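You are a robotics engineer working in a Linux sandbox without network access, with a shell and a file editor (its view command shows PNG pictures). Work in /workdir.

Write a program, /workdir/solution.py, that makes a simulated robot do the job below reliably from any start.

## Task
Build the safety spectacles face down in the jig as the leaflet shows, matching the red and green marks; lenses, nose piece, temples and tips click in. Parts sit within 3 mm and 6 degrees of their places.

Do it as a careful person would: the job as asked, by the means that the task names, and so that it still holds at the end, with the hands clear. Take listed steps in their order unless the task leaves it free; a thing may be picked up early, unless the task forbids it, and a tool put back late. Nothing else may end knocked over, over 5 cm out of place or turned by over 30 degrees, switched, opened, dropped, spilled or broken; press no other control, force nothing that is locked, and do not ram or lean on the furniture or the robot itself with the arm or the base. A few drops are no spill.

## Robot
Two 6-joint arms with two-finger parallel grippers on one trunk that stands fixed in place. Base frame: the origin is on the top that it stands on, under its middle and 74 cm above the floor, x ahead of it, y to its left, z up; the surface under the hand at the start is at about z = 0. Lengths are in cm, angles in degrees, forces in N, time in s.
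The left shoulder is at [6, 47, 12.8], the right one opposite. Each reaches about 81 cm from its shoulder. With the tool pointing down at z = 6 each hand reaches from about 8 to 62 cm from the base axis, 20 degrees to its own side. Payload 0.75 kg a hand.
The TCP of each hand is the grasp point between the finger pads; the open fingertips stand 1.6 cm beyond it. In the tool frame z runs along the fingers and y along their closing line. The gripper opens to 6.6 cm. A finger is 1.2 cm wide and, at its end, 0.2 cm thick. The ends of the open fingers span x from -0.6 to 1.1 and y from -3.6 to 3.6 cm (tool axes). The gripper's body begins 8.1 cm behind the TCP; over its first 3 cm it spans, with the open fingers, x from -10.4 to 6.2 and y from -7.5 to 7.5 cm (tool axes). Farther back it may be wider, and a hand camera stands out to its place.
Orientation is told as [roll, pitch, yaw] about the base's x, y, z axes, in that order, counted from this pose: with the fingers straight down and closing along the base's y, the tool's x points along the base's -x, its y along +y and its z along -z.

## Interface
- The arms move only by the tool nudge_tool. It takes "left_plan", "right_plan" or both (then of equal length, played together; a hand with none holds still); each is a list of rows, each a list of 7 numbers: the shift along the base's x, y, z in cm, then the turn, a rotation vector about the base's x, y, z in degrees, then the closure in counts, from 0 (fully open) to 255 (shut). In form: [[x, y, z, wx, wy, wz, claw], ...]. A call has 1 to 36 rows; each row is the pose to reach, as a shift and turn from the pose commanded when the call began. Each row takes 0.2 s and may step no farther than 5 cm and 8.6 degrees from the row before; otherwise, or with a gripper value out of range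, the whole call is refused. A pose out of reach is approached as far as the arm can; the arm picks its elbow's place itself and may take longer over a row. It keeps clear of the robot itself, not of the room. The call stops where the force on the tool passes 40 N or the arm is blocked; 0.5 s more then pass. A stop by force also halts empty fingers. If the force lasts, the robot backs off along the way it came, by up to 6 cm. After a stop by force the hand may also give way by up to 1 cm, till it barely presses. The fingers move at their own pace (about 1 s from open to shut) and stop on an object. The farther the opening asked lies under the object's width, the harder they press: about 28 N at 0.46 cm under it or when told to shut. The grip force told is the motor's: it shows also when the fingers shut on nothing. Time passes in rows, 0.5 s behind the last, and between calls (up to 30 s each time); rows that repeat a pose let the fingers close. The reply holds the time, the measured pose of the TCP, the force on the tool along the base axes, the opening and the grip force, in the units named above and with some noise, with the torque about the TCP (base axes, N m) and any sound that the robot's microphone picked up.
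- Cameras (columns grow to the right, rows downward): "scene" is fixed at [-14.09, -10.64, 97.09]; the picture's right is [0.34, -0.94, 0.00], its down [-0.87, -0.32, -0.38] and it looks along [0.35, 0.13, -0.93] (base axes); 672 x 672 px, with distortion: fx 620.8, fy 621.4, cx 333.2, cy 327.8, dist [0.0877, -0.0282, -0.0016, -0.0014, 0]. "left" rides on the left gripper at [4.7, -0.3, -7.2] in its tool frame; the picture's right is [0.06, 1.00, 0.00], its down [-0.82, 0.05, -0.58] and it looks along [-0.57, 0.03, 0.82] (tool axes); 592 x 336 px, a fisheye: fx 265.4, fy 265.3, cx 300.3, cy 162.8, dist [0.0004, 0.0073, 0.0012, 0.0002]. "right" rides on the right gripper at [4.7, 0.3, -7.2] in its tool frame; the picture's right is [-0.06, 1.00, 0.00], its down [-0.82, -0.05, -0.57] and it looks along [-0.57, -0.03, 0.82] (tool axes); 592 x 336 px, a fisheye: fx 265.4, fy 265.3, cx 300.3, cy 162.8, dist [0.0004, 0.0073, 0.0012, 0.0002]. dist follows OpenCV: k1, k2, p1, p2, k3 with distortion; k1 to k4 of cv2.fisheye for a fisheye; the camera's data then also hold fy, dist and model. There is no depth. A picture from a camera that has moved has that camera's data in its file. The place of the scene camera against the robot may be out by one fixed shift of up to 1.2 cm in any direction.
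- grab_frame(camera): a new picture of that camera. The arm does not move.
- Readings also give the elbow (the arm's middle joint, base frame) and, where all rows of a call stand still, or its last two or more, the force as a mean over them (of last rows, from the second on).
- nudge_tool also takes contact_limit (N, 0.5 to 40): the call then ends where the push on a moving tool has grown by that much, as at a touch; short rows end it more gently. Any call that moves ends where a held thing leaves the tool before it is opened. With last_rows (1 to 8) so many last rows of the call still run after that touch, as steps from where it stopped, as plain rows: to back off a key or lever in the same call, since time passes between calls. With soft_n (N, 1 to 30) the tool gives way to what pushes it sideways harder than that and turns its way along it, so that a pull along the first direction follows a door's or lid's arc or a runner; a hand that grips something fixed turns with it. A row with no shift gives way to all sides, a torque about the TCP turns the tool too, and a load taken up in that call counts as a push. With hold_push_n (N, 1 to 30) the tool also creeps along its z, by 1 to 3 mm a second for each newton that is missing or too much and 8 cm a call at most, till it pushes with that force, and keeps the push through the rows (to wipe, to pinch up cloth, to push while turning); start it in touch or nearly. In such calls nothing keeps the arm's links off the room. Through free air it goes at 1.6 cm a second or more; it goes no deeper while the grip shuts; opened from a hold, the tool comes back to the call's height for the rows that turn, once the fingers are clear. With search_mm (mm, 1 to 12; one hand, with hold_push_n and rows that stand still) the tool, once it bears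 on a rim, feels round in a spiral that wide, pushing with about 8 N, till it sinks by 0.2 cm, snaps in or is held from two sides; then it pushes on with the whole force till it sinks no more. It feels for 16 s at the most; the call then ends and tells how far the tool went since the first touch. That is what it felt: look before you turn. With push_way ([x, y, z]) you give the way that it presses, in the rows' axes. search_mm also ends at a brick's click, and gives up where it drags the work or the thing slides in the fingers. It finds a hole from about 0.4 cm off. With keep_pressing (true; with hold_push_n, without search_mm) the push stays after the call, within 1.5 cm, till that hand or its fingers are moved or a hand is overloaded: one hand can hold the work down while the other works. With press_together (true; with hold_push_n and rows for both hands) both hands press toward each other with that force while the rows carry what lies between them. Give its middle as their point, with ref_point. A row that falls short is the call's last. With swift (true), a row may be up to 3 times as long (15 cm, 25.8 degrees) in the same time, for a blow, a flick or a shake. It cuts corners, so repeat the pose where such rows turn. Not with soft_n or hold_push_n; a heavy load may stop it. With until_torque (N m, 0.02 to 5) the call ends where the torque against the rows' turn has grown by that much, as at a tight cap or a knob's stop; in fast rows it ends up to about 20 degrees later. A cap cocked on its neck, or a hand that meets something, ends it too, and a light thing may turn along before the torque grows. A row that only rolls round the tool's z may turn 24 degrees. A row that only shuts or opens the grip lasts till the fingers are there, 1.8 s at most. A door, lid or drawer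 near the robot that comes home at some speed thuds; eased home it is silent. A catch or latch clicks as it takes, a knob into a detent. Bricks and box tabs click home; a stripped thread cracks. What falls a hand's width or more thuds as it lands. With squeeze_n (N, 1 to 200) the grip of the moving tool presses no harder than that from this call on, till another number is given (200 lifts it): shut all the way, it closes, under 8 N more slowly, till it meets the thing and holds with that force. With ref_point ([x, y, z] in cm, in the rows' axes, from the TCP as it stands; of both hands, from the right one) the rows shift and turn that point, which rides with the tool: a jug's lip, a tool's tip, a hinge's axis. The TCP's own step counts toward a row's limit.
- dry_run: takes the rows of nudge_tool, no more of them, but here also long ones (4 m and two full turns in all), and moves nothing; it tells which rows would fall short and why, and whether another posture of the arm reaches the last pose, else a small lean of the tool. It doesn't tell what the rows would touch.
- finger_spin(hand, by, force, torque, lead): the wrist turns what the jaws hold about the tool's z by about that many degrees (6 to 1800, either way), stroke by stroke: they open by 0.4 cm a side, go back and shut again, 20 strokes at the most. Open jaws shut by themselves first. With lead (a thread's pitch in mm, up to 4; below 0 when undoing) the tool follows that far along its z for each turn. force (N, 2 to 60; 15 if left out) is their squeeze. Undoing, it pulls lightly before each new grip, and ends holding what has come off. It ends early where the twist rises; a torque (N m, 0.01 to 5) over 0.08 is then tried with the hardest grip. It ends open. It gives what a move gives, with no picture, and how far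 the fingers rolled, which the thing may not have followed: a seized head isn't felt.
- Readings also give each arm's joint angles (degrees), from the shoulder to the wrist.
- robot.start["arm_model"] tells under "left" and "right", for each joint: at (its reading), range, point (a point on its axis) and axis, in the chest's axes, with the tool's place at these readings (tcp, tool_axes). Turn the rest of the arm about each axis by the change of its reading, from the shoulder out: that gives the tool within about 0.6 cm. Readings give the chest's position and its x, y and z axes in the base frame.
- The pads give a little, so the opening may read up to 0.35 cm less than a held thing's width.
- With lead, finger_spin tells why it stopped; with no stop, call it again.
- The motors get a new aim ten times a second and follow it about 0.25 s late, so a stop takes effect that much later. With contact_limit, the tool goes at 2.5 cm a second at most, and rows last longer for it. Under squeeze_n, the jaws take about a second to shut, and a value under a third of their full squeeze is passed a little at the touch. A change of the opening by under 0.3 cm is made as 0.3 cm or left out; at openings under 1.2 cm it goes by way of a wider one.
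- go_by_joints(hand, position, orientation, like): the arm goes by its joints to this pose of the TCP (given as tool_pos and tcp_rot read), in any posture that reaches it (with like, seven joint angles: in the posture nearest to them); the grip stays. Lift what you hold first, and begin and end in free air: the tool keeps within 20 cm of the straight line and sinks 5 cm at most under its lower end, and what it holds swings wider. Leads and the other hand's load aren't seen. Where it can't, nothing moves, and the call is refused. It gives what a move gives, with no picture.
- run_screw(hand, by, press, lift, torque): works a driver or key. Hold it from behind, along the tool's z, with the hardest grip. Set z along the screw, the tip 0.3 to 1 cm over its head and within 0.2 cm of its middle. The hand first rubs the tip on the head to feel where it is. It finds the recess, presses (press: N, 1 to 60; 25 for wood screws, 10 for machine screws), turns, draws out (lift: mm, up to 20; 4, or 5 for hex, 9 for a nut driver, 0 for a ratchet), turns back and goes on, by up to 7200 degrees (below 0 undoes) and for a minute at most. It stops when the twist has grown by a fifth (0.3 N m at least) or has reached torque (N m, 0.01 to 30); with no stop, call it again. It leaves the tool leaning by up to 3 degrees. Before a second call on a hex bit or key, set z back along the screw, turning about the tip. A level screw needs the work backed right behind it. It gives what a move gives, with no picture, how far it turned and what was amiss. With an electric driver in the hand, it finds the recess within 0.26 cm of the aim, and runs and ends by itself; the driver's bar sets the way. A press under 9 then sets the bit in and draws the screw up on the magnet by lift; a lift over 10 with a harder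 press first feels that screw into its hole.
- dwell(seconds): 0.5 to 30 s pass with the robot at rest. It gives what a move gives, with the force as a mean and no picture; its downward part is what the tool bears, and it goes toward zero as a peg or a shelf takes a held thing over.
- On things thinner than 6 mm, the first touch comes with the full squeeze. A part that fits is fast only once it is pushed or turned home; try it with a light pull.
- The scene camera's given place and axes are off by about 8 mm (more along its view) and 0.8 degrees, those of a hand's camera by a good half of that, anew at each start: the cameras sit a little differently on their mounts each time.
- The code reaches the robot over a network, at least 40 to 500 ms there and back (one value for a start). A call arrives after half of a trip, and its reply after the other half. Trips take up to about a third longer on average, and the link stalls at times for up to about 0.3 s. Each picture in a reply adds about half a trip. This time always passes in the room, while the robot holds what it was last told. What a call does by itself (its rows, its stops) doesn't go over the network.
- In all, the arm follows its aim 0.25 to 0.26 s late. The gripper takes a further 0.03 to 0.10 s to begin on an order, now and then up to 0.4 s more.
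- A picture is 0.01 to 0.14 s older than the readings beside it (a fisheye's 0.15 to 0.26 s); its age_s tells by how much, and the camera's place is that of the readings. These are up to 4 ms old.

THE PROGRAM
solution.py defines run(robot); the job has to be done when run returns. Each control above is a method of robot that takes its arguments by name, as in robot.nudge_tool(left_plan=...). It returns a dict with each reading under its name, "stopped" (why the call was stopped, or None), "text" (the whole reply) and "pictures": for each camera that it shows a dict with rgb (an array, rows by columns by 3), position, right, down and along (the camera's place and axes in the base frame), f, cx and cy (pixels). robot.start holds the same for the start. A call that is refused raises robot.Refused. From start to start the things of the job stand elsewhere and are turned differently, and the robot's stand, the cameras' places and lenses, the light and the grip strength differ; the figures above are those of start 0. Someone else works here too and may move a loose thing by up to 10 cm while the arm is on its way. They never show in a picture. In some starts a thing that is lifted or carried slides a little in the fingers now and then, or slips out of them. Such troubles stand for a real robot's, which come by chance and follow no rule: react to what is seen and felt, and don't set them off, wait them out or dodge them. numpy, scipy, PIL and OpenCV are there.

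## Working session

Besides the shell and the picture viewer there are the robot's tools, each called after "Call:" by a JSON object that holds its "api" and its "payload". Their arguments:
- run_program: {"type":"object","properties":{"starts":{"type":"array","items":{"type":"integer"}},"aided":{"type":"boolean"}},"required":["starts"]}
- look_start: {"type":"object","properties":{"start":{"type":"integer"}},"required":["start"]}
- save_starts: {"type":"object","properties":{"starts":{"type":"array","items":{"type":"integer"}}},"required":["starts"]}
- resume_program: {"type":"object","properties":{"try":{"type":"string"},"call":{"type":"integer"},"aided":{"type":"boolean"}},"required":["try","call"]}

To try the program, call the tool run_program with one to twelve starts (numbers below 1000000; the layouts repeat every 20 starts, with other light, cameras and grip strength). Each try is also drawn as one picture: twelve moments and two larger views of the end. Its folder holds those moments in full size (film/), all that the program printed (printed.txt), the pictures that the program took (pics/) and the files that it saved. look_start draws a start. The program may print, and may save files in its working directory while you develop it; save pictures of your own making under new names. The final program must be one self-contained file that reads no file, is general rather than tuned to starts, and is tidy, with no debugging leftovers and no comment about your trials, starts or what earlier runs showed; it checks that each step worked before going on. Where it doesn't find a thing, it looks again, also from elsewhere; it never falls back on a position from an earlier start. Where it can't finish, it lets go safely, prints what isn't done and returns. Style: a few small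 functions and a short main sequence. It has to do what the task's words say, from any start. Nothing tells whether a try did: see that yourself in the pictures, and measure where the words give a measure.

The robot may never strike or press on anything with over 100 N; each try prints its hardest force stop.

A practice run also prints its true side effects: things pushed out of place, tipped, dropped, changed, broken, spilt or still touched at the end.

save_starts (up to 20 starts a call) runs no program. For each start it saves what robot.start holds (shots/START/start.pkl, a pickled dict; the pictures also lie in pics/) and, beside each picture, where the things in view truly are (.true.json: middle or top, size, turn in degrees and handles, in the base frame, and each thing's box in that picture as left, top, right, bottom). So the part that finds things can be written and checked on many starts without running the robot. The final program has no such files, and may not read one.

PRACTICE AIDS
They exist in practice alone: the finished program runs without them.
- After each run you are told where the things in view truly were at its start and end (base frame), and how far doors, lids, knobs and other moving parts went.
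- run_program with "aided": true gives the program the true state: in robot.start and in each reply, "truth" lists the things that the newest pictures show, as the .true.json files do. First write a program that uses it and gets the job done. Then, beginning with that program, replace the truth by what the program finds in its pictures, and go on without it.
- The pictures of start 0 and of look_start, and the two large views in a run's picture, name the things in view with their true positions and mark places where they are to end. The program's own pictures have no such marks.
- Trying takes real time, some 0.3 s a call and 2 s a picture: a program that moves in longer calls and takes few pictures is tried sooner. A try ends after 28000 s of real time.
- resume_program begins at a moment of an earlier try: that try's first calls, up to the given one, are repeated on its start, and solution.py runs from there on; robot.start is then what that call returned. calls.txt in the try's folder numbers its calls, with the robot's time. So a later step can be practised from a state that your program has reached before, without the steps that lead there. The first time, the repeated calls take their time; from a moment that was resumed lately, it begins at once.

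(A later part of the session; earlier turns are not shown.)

Call:
{"api": "run_program", "payload": {"starts": [1,2,3,5,6,7,12,13,15], "aided": true}}

```text
start 1: the program ran to its end; ended at 68 s after 24 calls; force stops 0; side effects: none; picture: runs/021_start1/film.png
truly, at the start (base frame, cm): frame front middle [27.5, 32.0, 3.0], turned -90.0 degrees; side shield middle [27.1, -10.5, 3.2], turned -90.0 degrees; side shield middle [27.1, -15.5, 3.2], turned -90.0 degrees; red-dot lens middle [36.9, 36.9, 2.8], turned -90.0 degrees; red-band temple middle [36.0, -10.5, 6.2], turned -90.0 degrees; ear tip middle [34.9, -20.5, 4.0], turned -90.0 degrees; green-dot lens middle [36.8, 29.4, 2.4], turned -101.0 degrees; green-band temple middle [36.0, -15.5, 6.2], turned -90.0 degrees; ear tip middle [34.9, -25.5, 4.0], turned -90.0 degrees; nose piece middle [24.8, -0.4, 1.1], turned 101.0 degrees; steel test ball middle [49.0, 34.0, 1.2], turned -90.0 degrees; leaflet middle [57.1, 9.1, 13.3], turned -78.0 degrees
truly, at the end (base frame, cm): frame front middle [27.5, 32.0, 3.0], turned -90.0 degrees; side shield middle [27.1, -10.5, 3.2], turned -90.0 degrees; side shield middle [27.1, -15.5, 3.2], turned -90.0 degrees; red-dot lens middle [36.9, 36.9, 2.8], turned -90.0 degrees; red-band temple middle [36.0, -10.5, 6.2], turned -90.0 degrees; ear tip middle [34.9, -20.5, 4.0], turned -90.0 degrees; green-dot lens middle [36.8, 29.4, 2.4], turned -101.0 degrees; green-band temple middle [36.0, -15.5, 6.2], turned -90.0 degrees; ear tip middle [34.9, -25.5, 4.0], turned -90.0 degrees; nose piece middle [24.8, -0.4, 1.1], turned 101.0 degrees; steel test ball middle [49.0, 34.0, 1.2], turned -90.0 degrees; leaflet middle [57.1, 9.1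, 13.3], turned -78.0 degrees

start 2: the program ran to its end; ended at 75 s after 24 calls; force stops 0; side effects: none; picture: runs/021_start2/film.png
truly, at the start (base frame, cm): frame front middle [28.0, 22.0, 3.0], turned -91.0 degrees; side shield middle [27.1, -20.5, 3.2], turned -90.0 degrees; side shield middle [27.1, -25.5, 3.2], turned -90.0 degrees; red-dot lens middle [37.0, 27.0, 2.8], turned -90.0 degrees; red-band temple middle [36.0, -20.5, 6.2], turned -90.0 degrees; ear tip middle [34.9, -30.5, 4.0], turned -90.0 degrees; green-dot lens middle [37.0, 18.8, 2.6], turned -98.0 degrees; green-band temple middle [36.0, -25.5, 6.2], turned -90.0 degrees; ear tip middle [34.9, -35.5, 4.0], turned -90.0 degrees; nose piece middle [42.7, -44.0, 0.8], turned -57.0 degrees; leaflet middle [52.0, -10.9, 13.3], turned -79.0 degrees
truly, at the end (base frame, cm): frame front middle [28.0, 22.0, 3.0], turned -91.0 degrees; side shield middle [27.1, -20.5, 3.2], turned -90.0 degrees; side shield middle [27.1, -25.5, 3.2], turned -90.0 degrees; red-dot lens middle [37.0, 27.0, 2.8], turned -90.0 degrees; red-band temple middle [36.0, -20.5, 6.2], turned -90.0 degrees; ear tip middle [34.9, -30.5, 4.0], turned -90.0 degrees; green-dot lens middle [37.0, 18.8, 2.6], turned -98.0 degrees; green-band temple middle [36.0, -25.5, 6.2], turned -90.0 degrees; ear tip middle [34.9, -35.5, 4.0], turned -90.0 degrees; nose piece middle [42.7, -44.0, 0.8], turned -57.0 degrees; steel test ball middle [49.0, 24.0, 1.2], turned -90.0 degrees; leaflet middle [52.0, -10.9, 13.3], turned -79.0 degrees

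start 3: the program ran to its end; ended at 70 s after 23 calls; force stops 0; side effects: none; picture: runs/021_start3/film.png
truly, at the start (base frame, cm): frame front middle [27.5, 27.0, 3.0], turned -90.0 degrees; side shield middle [27.1, -15.5, 3.2], turned -90.0 degrees; side shield middle [27.1, -20.5, 3.2], turned -90.0 degrees; red-dot lens middle [37.0, 31.4, 2.8], turned -99.0 degrees; red-band temple middle [36.0, -15.5, 6.2], turned -90.0 degrees; ear tip middle [34.9, -25.5, 4.0], turned -90.0 degrees; green-dot lens middle [37.0, 22.0, 2.8], turned -90.0 degrees; green-band temple middle [36.0, -20.5, 6.2], turned -90.0 degrees; ear tip middle [34.9, -30.5, 4.0], turned -90.0 degrees; nose piece middle [34.0, -34.7, 1.0], turned 94.0 degrees; leaflet middle [58.1, -8.0, 13.3], turned -101.0 degrees
truly, at the end (base frame, cm): frame front middle [27.5, 27.0, 3.0], turned -90.0 degrees; side shield middle [27.1, -15.5, 3.2], turned -90.0 degrees; side shield middle [27.1, -20.5, 3.2], turned -90.0 degrees; red-dot lens middle [37.0, 31.4, 2.8], turned -99.0 degrees; red-band temple middle [36.0, -15.5, 6.2], turned -90.0 degrees; ear tip middle [34.9, -25.5, 4.0], turned -90.0 degrees; green-dot lens middle [37.0, 22.0, 2.8], turned -90.0 degrees; green-band temple middle [36.0, -20.5, 6.2], turned -90.0 degrees; ear tip middle [34.9, -30.5, 4.0], turned -90.0 degrees; nose piece middle [34.0, -34.7, 1.0], turned 94.0 degrees; steel test ball middle [49.0, 29.0, 1.2], turned -90.0 degrees

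start 5: the program ran to its end; ended at 79 s after 26 calls; force stops 0; side effects: none; picture: runs/021_start5/film.png
truly, at the start (base frame, cm): frame front middle [17.5, 32.0, 3.0], turned -90.0 degrees; side shield middle [17.1, -10.5, 3.2], turned -90.0 degrees; side shield middle [17.1, -15.5, 3.2], turned -90.0 degrees; red-dot lens middle [27.0, 36.3, 2.8], turned -89.0 degrees; red-band temple middle [26.0, -10.5, 6.2], turned -90.0 degrees; ear tip middle [24.9, -20.5, 4.0], turned -90.0 degrees; green-dot lens middle [27.2, 28.4, 2.7], turned -84.0 degrees; green-band temple middle [26.0, -15.5, 6.2], turned -90.0 degrees; ear tip middle [24.9, -25.5, 4.0], turned -90.0 degrees; nose piece middle [15.4, -4.2, 1.2], turned -42.0 degrees; leaflet middle [47.4, 3.4, 13.3], turned -103.0 degrees; steel test ball middle [39.0, 34.0, 1.2], turned -90.0 degrees
truly, at the end (base frame, cm): frame front middle [17.5, 32.0, 3.0], turned -90.0 degrees; side shield middle [17.1, -10.5, 3.2], turned -90.0 degrees; side shield middle [17.1, -15.5, 3.2], turned -90.0 degrees; red-dot lens middle [27.0, 36.3, 2.8], turned -89.0 degrees; red-band temple middle [26.0, -10.5, 6.2], turned -90.0 degrees; ear tip middle [24.9, -20.5, 4.0], turned -90.0 degrees; green-dot lens middle [27.2, 28.4, 2.7], turned -84.0 degrees; green-band temple middle [26.0, -15.5, 6.2], turned -90.0 degrees; ear tip middle [24.9, -25.5, 4.0], turned -90.0 degrees; nose piece middle [15.4, -4.2, 1.2], turned -42.0 degrees; steel test ball middle [39.0, 34.0, 1.2], turned -90.0 degrees; leaflet middle [47.4, 3.4, 13.3], turned -103.0 degrees

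start 6: the program ran to its end; ended at 91 s after 27 calls; force stops 0; side effects: none; picture: runs/021_start6/film.png
truly, at the start (base frame, cm): frame front middle [17.5, 17.0, 3.0], turned -90.0 degrees; side shield middle [17.1, -25.5, 3.2], turned -90.0 degrees; side shield middle [17.1, -30.5, 3.2], turned -90.0 degrees; red-dot lens middle [26.6, 22.4, 2.8], turned -88.0 degrees; red-band temple middle [26.0, -25.5, 6.2], turned -90.0 degrees; ear tip middle [24.9, -35.5, 4.0], turned -90.0 degrees; green-dot lens middle [26.9, 13.4, 2.7], turned -93.0 degrees; green-band temple middle [26.0, -30.5, 6.2], turned -90.0 degrees; ear tip middle [24.9, -40.5, 4.0], turned -90.0 degrees; nose piece middle [14.0, -19.9, 1.1], turned 115.0 degrees; leaflet middle [48.0, -11.7, 13.3], turned -94.0 degrees; steel test ball middle [39.0, 19.0, 1.2], turned -90.0 degrees
truly, at the end (base frame, cm): frame front middle [17.5, 17.0, 3.0], turned -90.0 degrees; side shield middle [17.1, -25.5, 3.2], turned -90.0 degrees; side shield middle [17.1, -30.5, 3.2], turned -90.0 degrees; red-dot lens middle [26.6, 22.4, 2.8], turned -88.0 degrees; red-band temple middle [26.0, -25.5, 6.2], turned -90.0 degrees; ear tip middle [24.9, -35.5, 4.0], turned -90.0 degrees; green-dot lens middle [26.9, 13.4, 2.7], turned -93.0 degrees; green-band temple middle [26.0, -30.5, 6.2], turned -90.0 degrees; ear tip middle [24.9, -40.5, 4.0], turned -90.0 degrees; nose piece middle [14.0, -19.9, 1.1], turned 115.0 degrees; steel test ball middle [39.0, 19.0, 1.2], turned -90.0 degrees; leaflet middle [48.0, -11.7, 13.3], turned -94.0 degrees

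start 7: the program ran to its end; ended at 83 s after 25 calls; force stops 0; side effects: none; picture: runs/021_start7/film.png
truly, at the start (base frame, cm): frame front middle [27.5, 32.0, 3.0], turned -90.0 degrees; side shield middle [27.1, -10.5, 3.2], turned -90.0 degrees; side shield middle [27.1, -15.5, 3.2], turned -90.0 degrees; red-dot lens middle [37.0, 37.0, 2.8], turned -90.0 degrees; red-band temple middle [36.0, -10.5, 6.2], turned -90.0 degrees; ear tip middle [34.9, -20.5, 4.0], turned -90.0 degrees; green-dot lens middle [36.3, 28.3, 2.7], turned -94.0 degrees; green-band temple middle [36.0, -15.5, 6.2], turned -90.0 degrees; ear tip middle [34.9, -25.5, 4.0], turned -90.0 degrees; nose piece middle [36.7, 1.9, 1.0], turned -170.0 degrees; steel test ball middle [49.0, 34.0, 1.2], turned -90.0 degrees; leaflet middle [54.8, -3.0, 13.3], turned -75.0 degrees
truly, at the end (base frame, cm): frame front middle [27.5, 32.0, 3.0], turned -90.0 degrees; side shield middle [27.1, -10.5, 3.2], turned -90.0 degrees; side shield middle [27.1, -15.5, 3.2], turned -90.0 degrees; red-dot lens middle [37.0, 37.0, 2.8], turned -90.0 degrees; red-band temple middle [36.0, -10.5, 6.2], turned -90.0 degrees; ear tip middle [34.9, -20.5, 4.0], turned -90.0 degrees; green-dot lens middle [36.3, 28.3, 2.7], turned -94.0 degrees; green-band temple middle [36.0, -15.5, 6.2], turned -90.0 degrees; ear tip middle [34.9, -25.5, 4.0], turned -90.0 degrees; nose piece middle [36.7, 1.9, 1.0], turned -170.0 degrees; steel test ball middle [49.0, 34.0, 1.2], turned -90.0 degrees

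start 12: the program ran to its end; ended at 69 s after 22 calls; force stops 0; side effects: none; picture: runs/021_start12/film.png
truly, at the start (base frame, cm): frame front middle [17.5, 27.0, 3.0], turned -90.0 degrees; side shield middle [17.1, -15.5, 3.2], turned -90.0 degrees; side shield middle [17.1, -20.5, 3.2], turned -90.0 degrees; red-dot lens middle [27.0, 32.0, 2.8], turned -90.0 degrees; red-band temple middle [26.0, -15.5, 6.2], turned -90.0 degrees; ear tip middle [24.9, -25.5, 4.0], turned -90.0 degrees; green-dot lens middle [26.5, 22.5, 2.8], turned -88.0 degrees; green-band temple middle [26.0, -20.5, 6.2], turned -90.0 degrees; ear tip middle [24.9, -30.5, 4.0], turned -90.0 degrees; nose piece middle [8.6, 4.8, 0.8], turned -158.0 degrees; leaflet middle [46.2, -6.9, 13.3], turned -106.0 degrees; steel test ball middle [39.0, 29.0, 1.2], turned -90.0 degrees
truly, at the end (base frame, cm): frame front middle [17.5, 27.0, 3.0], turned -90.0 degrees; side shield middle [17.1, -15.5, 3.2], turned -90.0 degrees; side shield middle [17.1, -20.5, 3.2], turned -90.0 degrees; red-dot lens middle [27.0, 32.0, 2.8], turned -90.0 degrees; red-band temple middle [26.0, -15.5, 6.2], turned -90.0 degrees; ear tip middle [24.9, -25.5, 4.0], turned -90.0 degrees; green-dot lens middle [26.5, 22.5, 2.8], turned -88.0 degrees; green-band temple middle [26.0, -20.5, 6.2], turned -90.0 degrees; ear tip middle [24.9, -30.5, 4.0], turned -90.0 degrees; nose piece middle [8.6, 4.8, 0.8], turned -158.0 degrees; steel test ball middle [39.0, 29.0, 1.2], turned -90.0 degrees

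start 13: the program ran to its end; ended at 84 s after 29 calls; force stops 0; side effects: none; picture: runs/021_start13/film.png
truly, at the start (base frame, cm): frame front middle [22.5, 22.0, 3.0], turned -90.0 degrees; side shield middle [22.1, -20.5, 3.2], turned -90.0 degrees; side shield middle [22.1, -25.5, 3.2], turned -90.0 degrees; red-dot lens middle [32.0, 27.0, 2.8], turned -90.0 degrees; red-band temple middle [31.0, -20.5, 6.2], turned -90.0 degrees; ear tip middle [29.9, -30.5, 4.0], turned -90.0 degrees; green-dot lens middle [31.7, 18.6, 2.6], turned -95.0 degrees; green-band temple middle [31.0, -25.5, 6.2], turned -90.0 degrees; ear tip middle [29.9, -35.5, 4.0], turned -90.0 degrees; leaflet middle [54.0, -8.5, 13.3], turned -96.0 degrees; steel test ball middle [44.0, 24.0, 1.2], turned -90.0 degrees
truly, at the end (base frame, cm): frame front middle [22.5, 22.0, 3.0], turned -90.0 degrees; side shield middle [22.1, -20.5, 3.2], turned -90.0 degrees; side shield middle [22.1, -25.5, 3.2], turned -90.0 degrees; red-dot lens middle [32.0, 27.0, 2.8], turned -90.0 degrees; red-band temple middle [31.0, -20.5, 6.2], turned -90.0 degrees; ear tip middle [29.9, -30.5, 4.0], turned -90.0 degrees; green-dot lens middle [31.7, 18.6, 2.6], turned -95.0 degrees; green-band temple middle [31.0, -25.5, 6.2], turned -90.0 degrees; ear tip middle [29.9, -35.5, 4.0], turned -90.0 degrees; nose piece middle [2.8, -10.6, 0.8], turned -126.0 degrees; steel test ball middle [44.0, 24.0, 1.2], turned -90.0 degrees; leaflet middle [54.0, -8.5, 13.3], turned -96.0 degrees

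start 15: the program ran to its end; ended at 63 s after 21 calls; force stops 0; side effects: none; picture: runs/021_start15/film.png
truly, at the start (base frame, cm): frame front middle [27.5, 32.0, 3.0], turned -90.0 degrees; side shield middle [27.1, -10.5, 3.2], turned -90.0 degrees; side shield middle [27.1, -15.5, 3.2], turned -90.0 degrees; red-dot lens middle [36.2, 35.8, 2.7], turned -91.0 degrees; red-band temple middle [36.0, -10.5, 6.2], turned -90.0 degrees; ear tip middle [34.9, -20.5, 4.0], turned -90.0 degrees; green-dot lens middle [36.6, 28.4, 2.7], turned -89.0 degrees; green-band temple middle [36.0, -15.5, 6.2], turned -90.0 degrees; ear tip middle [34.9, -25.5, 4.0], turned -90.0 degrees; nose piece middle [15.7, 7.7, 0.8], turned -101.0 degrees; leaflet middle [57.6, 4.1, 13.3], turned -100.0 degrees; steel test ball middle [49.0, 34.0, 1.2], turned -90.0 degrees
truly, at the end (base frame, cm): frame front middle [27.5, 32.0, 3.0], turned -90.0 degrees; side shield middle [27.1, -10.5, 3.2], turned -90.0 degrees; side shield middle [27.1, -15.5, 3.2], turned -90.0 degrees; red-dot lens middle [36.2, 35.8, 2.7], turned -91.0 degrees; red-band temple middle [36.0, -10.5, 6.2], turned -90.0 degrees; ear tip middle [34.9, -20.5, 4.0], turned -90.0 degrees; green-dot lens middle [36.6, 28.4, 2.7], turned -89.0 degrees; green-band temple middle [36.0, -15.5, 6.2], turned -90.0 degrees; ear tip middle [34.9, -25.5, 4.0], turned -90.0 degrees; nose piece middle [15.7, 7.7, 0.8], turned -101.0 degrees; steel test ball middle [49.0, 34.0, 1.2], turned -90.0 degrees; leaflet middle [57.6, 4.1, 13.3], turned -100.0 degrees
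```

```bash
cd /workdir && ls && ls src dev runs && wc -l src/*.py dev/*.py && cat src/1_math.py src/2_shapes.py
```

```text
dev
pics
runs
shots
solution.py
src
start0
dev:
E.pkl
E2.pkl
ba.py
base.py
cam.py
dbg.py
e1.py
e2.py
e3.py
e4.py
e5.py
e6.py
e7.py
emb.py
g.pkl
g2.pkl
g3.pkl
g4.pkl
geo.py
kin.py
mk.sh
o1.py
o2.py
o3.py
o4.py
off.py
old
ov.py
plot.py
reach.py
sheet.py
state.py
t1.py
t2.py
t3.py
vis.py
x0.py
x1.py
x2.py
z1.py
z2.py
z3.py
z4.py
z5.py
z6.py
z7.py

runs:
002_start0
003_start0
004_start0
005_start0
005_start20
006_start0
007_start0
007_start20
008_start0
008_start20
009_start0
010_start0
011_start0
012_start0
013_start0
014_start0
015_start0
016_start0
017_start0
018_start0
019_start0
020_start0
021_start1
021_start12
021_start13
021_start15
021_start2
021_start3
021_start5
021_start6
021_start7

src:
1_math.py
2_shapes.py
3_view.py
4_world.py
5_arm.py
6_setup.py
    65 src/1_math.py
   208 src/2_shapes.py
    99 src/3_view.py
   161 src/4_world.py
   223 src/5_arm.py
    86 src/6_setup.py
    87 dev/ba.py
    38 dev/base.py
    42 dev/cam.py
    38 dev/dbg.py
    13 dev/e1.py
    27 dev/e2.py
    29 dev/e3.py
    17 dev/e4.py
    15 dev/e5.py
    37 dev/e6.py
    25 dev/e7.py
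     6 dev/emb.py
    16 dev/geo.py
    21 dev/kin.py
    12 dev/o1.py
    16 dev/o2.py
    13 dev/o3.py
     7 dev/o4.py
    34 dev/off.py
    13 dev/ov.py
    20 dev/plot.py
     6 dev/reach.py
    17 dev/sheet.py
     1 dev/state.py
    13 dev/t1.py
    17 dev/t2.py
    12 dev/t3.py
   136 dev/vis.py
    37 dev/x0.py
    21 dev/x1.py
    14 dev/x2.py
     9 dev/z1.py
    35 dev/z2.py
    10 dev/z3.py
    11 dev/z4.py
    50 dev/z5.py
    16 dev/z6.py
    42 dev/z7.py
  1815 total
"""Builds the safety spectacles in the jig.

Solid models of the bench, the parts and the fingers are laid on the edges in the hand cameras' pictures.
One Kalman filter holds their poses together with the arms' joint offsets and the cameras' mounts, and the
hands are steered by it. Lengths are in cm; poses are 4x4 matrices in the base frame unless said otherwise.
"""
import cv2
import numpy as np
from scipy.linalg import expm
from scipy.spatial import ConvexHull
from scipy.spatial.distance import cdist
from scipy.spatial.transform import Rotation


class Trouble(Exception):
    """A step did not work."""


# ---------------------------------------------------------------- poses

def pose(place=(0, 0, 0), turn=(0, 0, 0)):
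    """A pose from a place and roll, pitch and yaw in degrees."""
    T = np.eye(4)
    T[:3, :3] = Rotation.from_euler('xyz', turn, degrees=True).as_matrix()
    T[:3, 3] = place
    return T


def pose_from_axes(place, axes):
    T = pose(place)
    T[:3, :3] = Rotation.from_matrix(np.transpose(axes)).as_matrix()
    return T


inv = np.linalg.inv
DOWN = pose(turn=(0, 180, 0))  # the tool's axes with the fingers straight down


def raised(T, height):
    return pose((0, 0, height)) @ T


def apply(T, points):
    return np.asarray(points, float) @ T[:3, :3].T + T[:3, 3]


def screw(twist):
    """The motion along a twist (shift, turn in radians)."""
    x, y, z, a, b, c = twist
    return expm(np.array([[0, -c, b, x], [c, 0, -a, y], [-b, a, 0, z], [0, 0, 0, 0]]))


def adjoint(T):
    R = T[:3, :3]
    return np.block([[R, np.cross(T[:3, 3], R.T).T], [np.zeros((3, 3)), R]])


def gap(goal, T):
    """The shift and the rotation vector in degrees that take T to the goal."""
    return np.r_[goal[:3, 3] - T[:3, 3], Rotation.from_matrix(goal[:3, :3] @ T[:3, :3].T).as_rotvec(degrees=True)]


def norm(v):
    return np.linalg.norm(v, axis=-1)


# ---------------------------------------------------------------- solid models

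COLOURS = {  # what faces up, what faces sideways
    'table': ((75, 150, 128), (75, 150, 128)), 'white': ((222, 220, 215), (130, 130, 120)),
    'metal': ((215, 215, 228), (120, 125, 130)), 'pin': ((150, 150, 150), (130, 130, 128)),
    'red': ((215, 70, 70),) * 2, 'green': ((70, 165, 90),) * 2, 'blue': ((60, 85, 165), (45, 70, 150)),
    'amber': ((205, 135, 10),) * 2, 'orange': ((200, 95, 20), (185, 85, 15)), 'grey': ((62, 62, 68), (50, 50, 55)),
    'clear': ((160, 168, 168),) * 2, 'hole': ((35, 38, 50),) * 2, 'post': ((100, 100, 100),) * 2,
    'finger': ((25, 25, 25),) * 2}
MATERIALS = list(COLOURS)
SIDES = {'red': 1, 'green': -1}


def features(rgb):
    """Brightness and two hues, all little touched by exposure."""
    g = np.log(np.asarray(rgb, np.float32) + 25)
    return np.stack([g @ np.float32([.3, .55, .15]), g[..., 0] - g[..., 1], g[..., 2] - g[..., 1]], -1)


LOOKS = features([c for pair in COLOURS.values() for c in pair])


class Shape:
    """Convex solids, each (material, corners, spacing of the samples on its edges; 0 if it only hides things)."""

    def __init__(self, solids):
        hulls = [ConvexHull(corners) for _, corners, _ in solids]
        faces = [h.equations[np.unique(h.equations.round(5), axis=0, return_index=True)[1]] for h in hulls]
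        self.planes = np.tile([0., 0, 0, -1], (len(solids), max(map(len, faces)), 1))
        for planes, own in zip(self.planes, faces):
            planes[:len(own)] = own
        self.materials = np.array([MATERIALS.index(s[0]) for s in solids])
        self.centres = np.array([(h.min_bound + h.max_bound) / 2 for h in hulls])
        self.radii = np.array([norm(h.points - c).max() for h, c in zip(hulls, self.centres)])
        wire = np.array([row[:3] for hull, radius in zip(hulls, self.radii) for row in self.samples(hull, .3 + radius / 15)])
        self.wire = np.vstack([wire[np.unique((wire / .3).round(), axis=0, return_index=True)[1]]] + [h.points for h in hulls])
        rows = np.reshape([[*row, material] for hull, solid, material in zip(hulls, solids, self.materials)
                           if solid[2] for row in self.samples(hull, solid[2])], (-1, 13))
        self.points, self.spans, self.normals = rows[:, :3], rows[:, 3:6], rows[:, 6:12].reshape(-1, 2, 3)
        self.edge_materials = rows[:, 12].astype(int)

    @staticmethod
    def samples(hull, spacing):
        """Points along the edges, each with its piece of edge and the normals of the faces that meet there."""
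        normals = hull.equations[:, :3]
        for i, triangle in enumerate(hull.simplices):
            for k, j in enumerate(hull.neighbors[i]):
                if j > i and normals[i] @ normals[j] < .9999:
                    a, b = hull.points[np.delete(triangle, k)]
                    n = max(1, round(norm(b - a) / spacing))
                    for m in range(n):
                        yield [*(a + (b - a) * (m + .5) / n), *((b - a) / n), *normals[i], *normals[j]]

    def cast(self, eye, rays, up):
        """For rays in the shape's frame: the distance to the first hit and the index of its looks."""
        centres = self.centres - eye
        along = rays @ centres.T
        ray, solid = np.nonzero(((centres ** 2).sum(1) - along ** 2 < self.radii ** 2) & (along > -self.radii))
        normals = self.planes[solid, :, :3]
        slope = np.einsum('pfk,pk->pf', normals, rays[ray]) + 1e-15
        t = -(self.planes[..., :3] @ eye + self.planes[..., 3])[solid] / slope
        entries = np.where(slope < 0, t, -np.inf)
        face, entry = entries.argmax(1), entries.max(1)
        hit = np.nonzero((entry > 0) & (entry < np.where(slope > 0, t, np.inf).min(1)))[0]
        hit = hit[np.argsort(-entry[hit])]
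        depth, label = np.full(len(rays), np.inf), np.zeros(len(rays), int)
        depth[ray[hit]] = entry[hit]
        label[ray[hit]] = 2 * self.materials[solid[hit]] + (normals[hit, face[hit]] @ up < .6)
        return depth, label


class Bulk:
    """Shapes at their poses, taken together to tell how near other things come."""

    def __init__(self, solids):
        most = max(shape.planes.shape[1] for shape, _ in solids)
        self.planes = np.vstack([np.pad(shape.planes, ((0, 0), (0, most - shape.planes.shape[1]), (0, 0)), 'edge') @ inv(T)
                                 for shape, T in solids])
        self.centres = np.vstack([apply(T, shape.centres) for shape, T in solids])
        self.radii = np.concatenate([shape.radii for shape, _ in solids])
        self.wire = np.vstack([apply(T, shape.wire) for shape, T in solids])

    def distance(self, points, far):
        point, solid = np.nonzero(cdist(points, self.centres) < self.radii + far)
        return np.einsum('pfk,pk->pf', self.planes[solid], np.c_[points, np.ones(len(points))][point]).max(1).min(initial=far)

    def room(self, other, T, far=1.):
        """The gap to the other bulk at pose T, up to `far`."""
        return min(self.distance(apply(T, other.wire), far), other.distance(apply(inv(T), self.wire), far))


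def box(xs, ys, zs, at=(0, 0)):
    return np.array([(x + at[0], y + at[1], z) for x in xs for y in ys for z in zs], float)


def slab(half_x, half_y, zs, at=(0, 0)):
    return box((-half_x, half_x), (-half_y, half_y), zs, at)


def prism(outline, zs):
    return np.array([(x, y, z) for x, y in outline for z in zs])


def plate(profile, half_y):
    return np.array([(x, y, z) for x, z in profile for y in (-half_y, half_y)])


def outline(radii, at=(0, 0), side=1):
    angles = np.linspace(0, 2 * np.pi, len(radii), endpoint=False)
    return np.c_[radii * np.cos(angles), side * np.sin(angles) * radii] + at


def disc(radius, zs, at):
    return prism(outline(np.full(14, radius), at), zs)


LENS_RADII = np.array([1.95, 2.06, 2.33, 2.62, 2.63, 2.54, 2.62, 2.59, 2.3, 2.02,
                       1.94, 2., 2.05, 2.05, 2.07, 2.2, 2.56, 2.57, 2.32, 2.06])
RIM_Y, SOCKET_X, SOCKET_Y, BRIDGE_X = 3.7, 1., 7.21, .95


def bench_shape():
    """The table with the jig and the two trays beside it, about the middle of the jig's foot."""
    solids = [('table', slab(70, 90, (-9, -.02)), 0), ('metal', slab(4.96, 11, (-.01, .79)), .7),
              ('white', slab(3.77, 9.43, (.79, 3.01)), .5),
              ('white', slab(8.99, 9.5, (-.01, 1.4), (1, 25.02)), .7), ('white', slab(8, 10, (-.01, 1.43), (0, -25.02)), .7),
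              ('hole', slab(.3, .3, (1.3, 1.432), (-3, -30.02)), .15)]
    for colour, side in SIDES.items():
        solids += [(colour, disc(.56, (2.9, 3.02), (-2.59, 8.52 * side)), .3),
                   ('post', disc(1., (1.4, 2.6), (6, 25.02 + 5 * side)), 0)]
        for x, y in ((2.69, 5), (-2.67, 5), (1.02, 8.17)):
            pin = np.vstack([disc(.295, (3, 3.49), (x, y * side)), disc(.2, (3.62,), (x, y * side))])
            solids.append(('pin', pin, .2))
    return Shape(solids)


def leaflet_shape():
    """About the middle of its front edge."""
    return Shape([('white', plate([(0, 0), (0, .6), (15.2, 26.5), (15.9, 26.2), (1, 0)], 21), 1)])


def stand_shape():
    """The robot's mast and the feet of its arms."""
    solids = [disc(5.5, (0, 3), (0, 0)), disc(3.5, (0, 60), (0, 0))]
    for y in (-47, 47):
        solids += [disc(11.5, (0, 2), (6, y)), disc(7, (0, 16), (6, y))]
    return Shape([('finger', solid, 0) for solid in solids])


def frame_shape():
    solids = [('blue', slab(.63, .9, (0, .59), (BRIDGE_X, 0)), .15), ('hole', slab(.3, .3, (.3, .592), (BRIDGE_X, 0)), .1)]
    for colour, side in SIDES.items():
        socket = (SOCKET_X, SOCKET_Y * side)
        solids += [('blue', slab(.78, .595, (0, 1.095), socket), .15), ('hole', slab(.37, .2, (.5, 1.097), socket), .1),
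                   (colour, disc(.19, (1.09, 1.105), (1.58, SOCKET_Y * side)), .1),
                   ('blue', slab(.68, .2, (0, .5), (SOCKET_X, 6.5 * side)), 0)]
        outer, wall, ledge = (outline(LENS_RADII + more, (0, RIM_Y * side), side) for more in (.45, .1, -.15))
        for k in range(len(outer)):
            solids += [('blue', prism([outer[k - 1], outer[k], wall[k - 1], wall[k]], (0, .55)), .3),
                       ('blue', prism([ledge[k - 1], ledge[k], wall[k - 1], wall[k]], (0, .22)), .3)]
    return Shape(solids)


def lens_shape(colour):
    side = SIDES[colour]
    return Shape([('amber', prism(outline(LENS_RADII, side=side), (.05, .44)), .3),
                  (colour, disc(.41, (.3, .45), (.2, .63 * side)), .2)])


def nose_shape():
    """About the middle of the block's underside, with the peg below it."""
    prong = plate([(0, -.05), (0, .9), (-1.09, 1.33), (-1.92, .81), (-1.85, -.07)], .18)
    prong = apply(pose((-.54, .57, 0), (0, 0, -19)), prong)
    return Shape([('grey', slab(.57, .76, (0, .9)), .1), ('grey', slab(.26, .26, (-.52, 0)), .1),
                  ('grey', prong, .1), ('grey', prong * [1, -1, 1], .1)])


def temple_shape(colour):
    return Shape([('pin', slab(.32, .15, (0, .8)), .1), ('blue', slab(.44, .195, (.8, 4.43)), .2),
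                  (colour, slab(.44, .195, (4.43, 5.63)), .15),
                  ('blue', np.vstack([slab(.44, .195, (5.63,)), slab(.27, .14, (11.2,))]), .2)])


def shield_shape():
    wing = [(-.63, .33), (-.63, 3.62), (-1.58, 3.51), (-2.8, 2.6), (-3.39, 1.19), (-3.39, .33)]
    return Shape([('clear', slab(.63, .39, (0, 2.16)), .15), ('clear', plate(wing, .12), .15)])


def tip_shape():
    bend = [(-.505, 2.59), (.505, 2.59), (-1.45, 5.24), (-1.99, 5.26), (-2.28, 4.9), (-2.25, 4.56)]
    return Shape([('orange', slab(.505, .305, (0, 2.59)), .15), ('orange', plate(bend, .305), .15)])


def finger_shape(side):
    """In the tool frame, with the gripper shut."""
    end, waist = box((-.18, .83), (-.01, .11), (1.7,)), box((-1.7, 1.68), (.42, 1.92), (-2.5,))
    waist[:, 0] += (waist[:, 0] > 0) * (waist[:, 1] < 1) * .4
    root = box((-3, 3.2), (.5, 3.2), (-4.6, -6.5))
    return Shape([('finger', np.vstack([end, waist]) * [1, side, 1], .25), ('finger', np.vstack([waist, root]) * [1, side, 1], 0)])



def gripper_shape():
    """What lies behind the fingers: camera, rail, a second camera's bracket and the wrist."""
    return Shape([('finger', solid, 0) for solid in (
        box((3, 6.2), (-1.7, 1.7), (-9.5, -5.9)), box((-3.5, 3.5), (-7.5, 7.5), (-11.1, -8.1)),
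        box((-3.3, 3.3), (-3.3, 3.3), (-8.1, -6.5)), box((-12, 0), (-3, 3), (-16, -8.1)), slab(4.2, 4.2, (-24, -11)))])
```

```bash
cd /workdir && cat src/3_view.py src/4_world.py
```

```text
# ---------------------------------------------------------------- pictures

class View:
    """One picture with its lens model; T is the camera's pose as the robot tells it."""

    def __init__(self, picture):
        self.f = np.array([picture['f'], picture.get('fy', picture['f'])], float)
        self.centre = np.array([picture['cx'], picture['cy']], float)
        self.dist = np.array(picture.get('dist', np.zeros(5)), float)
        self.fisheye = picture.get('model') == 'fisheye'
        self.T = pose_from_axes(picture['position'], [picture['right'], picture['down'], picture['along']])
        self.rgb = cv2.GaussianBlur(np.asarray(picture['rgb'], np.float32), (0, 0), .6)
        self.size = np.array(self.rgb.shape[1::-1])

    def stretch(self, r):
        """How far out in the picture a ray lies, against how far out it would without distortion."""
        k = self.dist
        return np.polyval([*k[3::-1], 1] if self.fisheye else [k[4], k[1], k[0], 1], np.minimum(r, 1.5) ** 2)

    def project(self, points):
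        """The pixels of points in the camera's frame."""
        r, z = norm(points[..., :2]) + 1e-12, points[..., 2]
        out = np.arctan2(r, z) if self.fisheye else r / np.maximum(z, 1e-3)
        return points[..., :2] * (out * self.stretch(out) / r)[..., None] * self.f + self.centre

    def rays(self, pixels):
        flat = (pixels - self.centre) / self.f
        seen = out = norm(flat) + 1e-12
        for _ in range(6):
            out = seen / self.stretch(out)
        angle = out if self.fisheye else np.arctan(out)
        return np.c_[flat * (np.sin(angle) / seen)[:, None], np.cos(angle)]

    def shows(self, pixels):
        inside = ((pixels > 4) & (pixels < self.size - 5)).all(-1)
        return inside & (norm(pixels - self.centre) < 285) if self.fisheye else inside

    def cast(self, scene, eye, pixels):
        """Depth and looks of what the scene, a list of (shape, pose), shows at these pixels."""
        rays = self.rays(pixels) @ eye[:3, :3].T
        depth, label = np.full(len(rays), np.inf), np.zeros(len(rays), int)
        for shape, T in scene:
            own_depth, own_label = shape.cast(apply(inv(T), eye[:3, 3]), rays @ T[:3, :3], T[2, :3])
            label = np.where(own_depth < depth, own_label, label)
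            depth = np.minimum(depth, own_depth)
        return depth, label

    def edges(self, shape, T, scene, eye):
        """The samples on the shape's edges that should show: point, normal in the picture, change of looks, weight."""
        facing = np.einsum('nsk,nk->ns', shape.normals, apply(inv(T), eye[:3, 3]) - shape.points) > 0
        up = shape.normals @ T[2, :3] > .6
        i = np.nonzero((facing[:, 0] != facing[:, 1]) | (facing.all(1) & (up[:, 0] != up[:, 1])))[0]
        to_camera = inv(eye) @ T
        i = i[self.shows(self.project(apply(to_camera, shape.points[i])))]
        points, spans = apply(to_camera, shape.points[i]), shape.spans[i] @ to_camera[:3, :3].T
        pixels = self.project(points)
        along = self.project(points + spans / 2) - self.project(points - spans / 2)
        length = norm(along) + 1e-12
        across = along[:, ::-1] * [-1, 1] / length[:, None]
        probes = np.vstack([pixels + s * across for s in (-.05, .05, -1.6, 1.6)])
        depth, label = (a.reshape(4, -1) for a in self.cast(scene, eye, probes))
        change = LOOKS[label[1]] - LOOKS[label[0]]
        own = label // 2 == shape.edge_materials[i]
        good = own[:2].any(0) & (depth[:2].min(0) > norm(points) - .12) & (norm(change) > .24)
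        good &= (norm(LOOKS[label[:2]] - LOOKS[label[2:]]) < .2).all(0)
        good &= (own | (label // 2 != MATERIALS.index('finger'))).all(0)
        good &= ~((shape.points[i, 2] == -.01) & (shape.spans[i, 2] == 0))  # a foot's edge lies in its own shadow
        return shape.points[i][good], across[good], change[good], np.minimum(length[good] / 5, 1)

    def locate(self, pixels, across, change, reach):
        """How far along each normal the picture shows that change of looks, and how clearly (0 to 1)."""
        offsets = np.arange(-2 * round(reach) - 2, 2 * round(reach) + 3) / 2
        profile = 0
        for aside in (-.8, 0, .8):
            at = (pixels + aside * across[:, ::-1] * [1, -1])[:, None] + offsets[:, None] * across[:, None]
            profile = profile + cv2.remap(self.rgb, at.astype(np.float32), None, cv2.INTER_LINEAR,
                                          borderMode=cv2.BORDER_REPLICATE) / 3
        looks, offsets, n = features(profile), offsets[1:-1], np.arange(len(pixels))
        match = np.einsum('nsk,nk->ns', looks[:, 2:] - looks[:, :-2], change) / (change ** 2).sum(1)[:, None]
        peak = (match[:, 1:-1] >= match[:, :-2]) & (match[:, 1:-1] > match[:, 2:])
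        score = peak * np.minimum(match[:, 1:-1], .3) * np.exp(-.5 * (offsets[1:-1] / (reach + .5)) ** 2)
        k = score.argmax(1) + 1
        clear = (score.max(1) > 0) * (match[n, k] > .07) * np.minimum(match[n, k] / .2, 1)
        slope = profile[:, 2:] - profile[:, :-2]
        steepness = np.einsum('nsk,nk->ns', slope, slope[n, k])
        near = np.clip(k[:, None] + np.arange(-2, 3), 1, len(offsets) - 2)
        k = near[n, steepness[n[:, None], near].argmax(1)]
        before, middle, after = (steepness[n, k + d] for d in (-1, 0, 1))
        return offsets[k] + np.clip((before - after) / np.minimum(before - 2 * middle + after, -1e-9) / 4, -.5, .5), clear

    def contrast(self, pixels, across, change, blur):
        """For each set of pixels, how well the blurred picture shows the changes of looks there (1: fully)."""
        looks = cv2.GaussianBlur(features(self.rgb), (0, 0), blur)
        ahead, behind = (cv2.remap(looks, (pixels + s * blur * across).astype(np.float32), None, cv2.INTER_NEAREST)
                         for s in (1, -1))
        match = np.einsum('tnk,nk->tn', ahead - behind, change) / (change ** 2).sum(1) / .68
        return (match.clip(-.3, 1) * self.shows(pixels)).mean(1)


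# ---------------------------------------------------------------- where things are

class Body:
    """Something with a pose T; its error is a twist in the base frame, held at `slot` in the world's state."""

    def __init__(self, world, name, T, shape=None):
        self.name, self.T, self.shape = name, T, shape
        self.slot = slice(len(world.cov), len(world.cov) + 6)
        self.base = None  # what it rides on
        self.tracked = True  # whether pictures are searched for its edges
        self.match = None  # the share of its edges that the last picture bore out
        world.cov = np.pad(world.cov, (0, 6))
        world.bodies.append(self)

    def correct(self, twist):
        self.T = screw(twist) @ self.T

    def solids(self):
        return [(self.shape, self.T)] if self.shape else []


class World:
    def __init__(self):
        self.bodies, self.cov = [], np.zeros((0, 0))
        self.random = np.random.default_rng(0)

    def riders(self, body):
        """The body and all that moves with it."""
        return [body] + [r for b in self.bodies if b.base is body for r in self.riders(b)]

    def put(self, body, base, T):
        """Starts the body anew at pose T, as well known as its base."""
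        body.base, body.T = base, T
        self.cov[body.slot] = self.cov[base.slot]
        self.cov[:, body.slot] = self.cov[:, base.slot]
        return body

    def loosen(self, body, shift, turn, about=None):
        """Admits that the body may have moved by about so much (cm, degrees) in the frame `about`, or its own."""
        spread = np.r_[np.broadcast_to(shift, 3), np.radians(np.broadcast_to(turn, 3))]
        effect = np.zeros((len(self.cov), 6))
        for rider in self.riders(body):
            effect[rider.slot] = adjoint(body.T if about is None else about) * spread
        self.cov += effect @ effect.T

    def move(self, body, step, cause=None, effect=None):
        """Moves the body and its riders; `effect` tells how the error of `cause` shows in that step."""
        change = np.eye(len(self.cov))
        for rider in self.riders(body):
            rider.T = step @ rider.T
            change[rider.slot, rider.slot] = adjoint(step)
            if cause:
                change[rider.slot, cause.slot] = effect
        self.cov = change @ self.cov @ change.T

    def scene(self):
        return [solid for body in self.bodies for solid in body.solids()]

    def sight(self, view, camera, body):
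        """The body's visible edge samples, with how they move in the picture with the state; None if too few."""
        parts = [(apply(T, edges[0]), *edges[1:]) for shape, T in body.solids()
                 for edges in [view.edges(shape, T, self.scene(), camera.T)]]
        if sum(len(p[0]) for p in parts) < 8:
            return None
        points, across, change, weight = map(np.concatenate, zip(*parts))
        to_camera = inv(camera.T)
        pixels = view.project(apply(to_camera, points))
        pull = np.array([((view.project(apply(to_camera, points + d)) - pixels) * across).sum(1)
                         for d in np.eye(3) * 1e-4]).T * 1e4
        slope = np.zeros((len(points), len(self.cov)))
        slope[:, body.slot] = np.c_[pull, np.cross(points, pull)]
        slope[:, camera.slot] -= slope[:, body.slot]
        return points, pixels, across, change, weight, slope

    def spread(self, slope):
        """How many pixels the less certain samples may be off."""
        return np.percentile(np.einsum('ni,ni->n', slope @ self.cov, slope), 80) ** .5

    def posterior(self, slope, weight):
        return np.linalg.solve(np.eye(len(self.cov)) + self.cov @ (slope.T * weight) @ slope, self.cov)

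    def correct(self, errors):
        for body in self.bodies:
            body.correct(errors[body.slot])

    def search(self, view, camera, body):
        """Draws poses for a body whose place in the picture is too uncertain to follow its edges, and keeps the best."""
        points, pixels, across, change, weight, slope = self.sight(view, camera, body)
        few = self.random.permutation(len(points))[:150]
        pick = np.eye(len(self.cov))[body.slot] - np.eye(len(self.cov))[camera.slot]
        prior = pick @ self.cov @ pick.T
        middle, blur = points.mean(0), np.clip(self.spread(slope) / 4, 2, 8)
        twists = self.random.multivariate_normal(np.zeros(6), prior * 1.5, 4000, check_valid='ignore')
        for _ in range(4):
            turns = Rotation.from_rotvec(twists[:, 3:]).as_matrix()
            moved = (points[few] - middle) @ turns.transpose(0, 2, 1) + (
                middle + twists[:, :3] + np.cross(twists[:, 3:], middle))[:, None]
            score = view.contrast(view.project(apply(inv(camera.T), moved)), across[few], change[few], blur)
            best = twists[np.argsort(-score)[:25]]
            scatter = .3 * np.cov(best.T) + prior * (blur / self.spread(slope) / 2) ** 2
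            twists = np.repeat(best, 40, 0) + self.random.multivariate_normal(np.zeros(6), scatter, 1000, check_valid='ignore')
            blur = max(2, blur * .65)
        self.correct(self.cov @ pick.T @ np.linalg.solve(prior + 1e-12 * np.eye(6), best[0]))
        self.cov = self.posterior(slope, np.full(len(points), 1.5 / len(points)))

    def fit(self, view, camera, bodies):
        """Corrects all poses by how the edges of these bodies lie in the picture."""
        for body in bodies:
            body.match = None
        for body in bodies:
            sight = self.sight(view, camera, body)
            if sight and self.spread(sight[-1]) > 5:
                self.search(view, camera, body)
        total, reach = np.zeros(len(self.cov)), {}
        for narrowing in (1, .6, .3, 0):
            rows = []
            for body in bodies:
                if sight := self.sight(view, camera, body):
                    _, pixels, across, change, weight, slope = sight
                    wide = max(2, narrowing * reach.setdefault(body, np.clip(2 + 2.5 * self.spread(slope), 3, 12)))
                    miss, clear = view.locate(pixels, across, change, wide)
                    body.match = np.average((abs(miss) < 1) & (clear > 0), weights=weight)
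                    belief = 1 if narrowing else np.clip((body.match - .4) / .3, 0, 1)
                    rows.append((slope, miss, weight * clear * belief, np.full(len(miss), wide / 4)))
            if not rows:
                return
            slope, miss, weight, scale = map(np.concatenate, zip(*rows))
            step = np.zeros(len(total))
            for softening in (3, 1.5, 1):
                trust = weight / (1 + ((miss - slope @ step) / scale / softening) ** 2)
                cov = self.posterior(slope, trust)
                step = cov @ (slope.T * trust) @ (miss + slope @ total) - total
            self.correct(step)
            total += step
        self.cov = (cov + cov.T) / 2

    def remember(self):
        return self.cov.copy(), [dict(vars(body)) for body in self.bodies]

    def recall(self, memory):
        self.cov = memory[0].copy()
        for body, state in zip(self.bodies, memory[1]):
            vars(body).update(state)

    def observe(self, view, camera, bodies, doubts):
        """Fits the picture. Where a body in doubt is not borne out, it tries again with that body loosened."""
        before = self.remember()
        self.fit(view, camera, bodies)
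        for body, looseness in doubts:
            if body.match is not None and body.match < .72:
                first, match = self.remember(), body.match
                self.recall(before)
                self.loosen(body, *looseness)
                loosened = self.remember()
                self.fit(view, camera, bodies)
                if (body.match or 0) > max(.65, match + .15):
                    before = loosened
                else:
                    self.recall(first)
```

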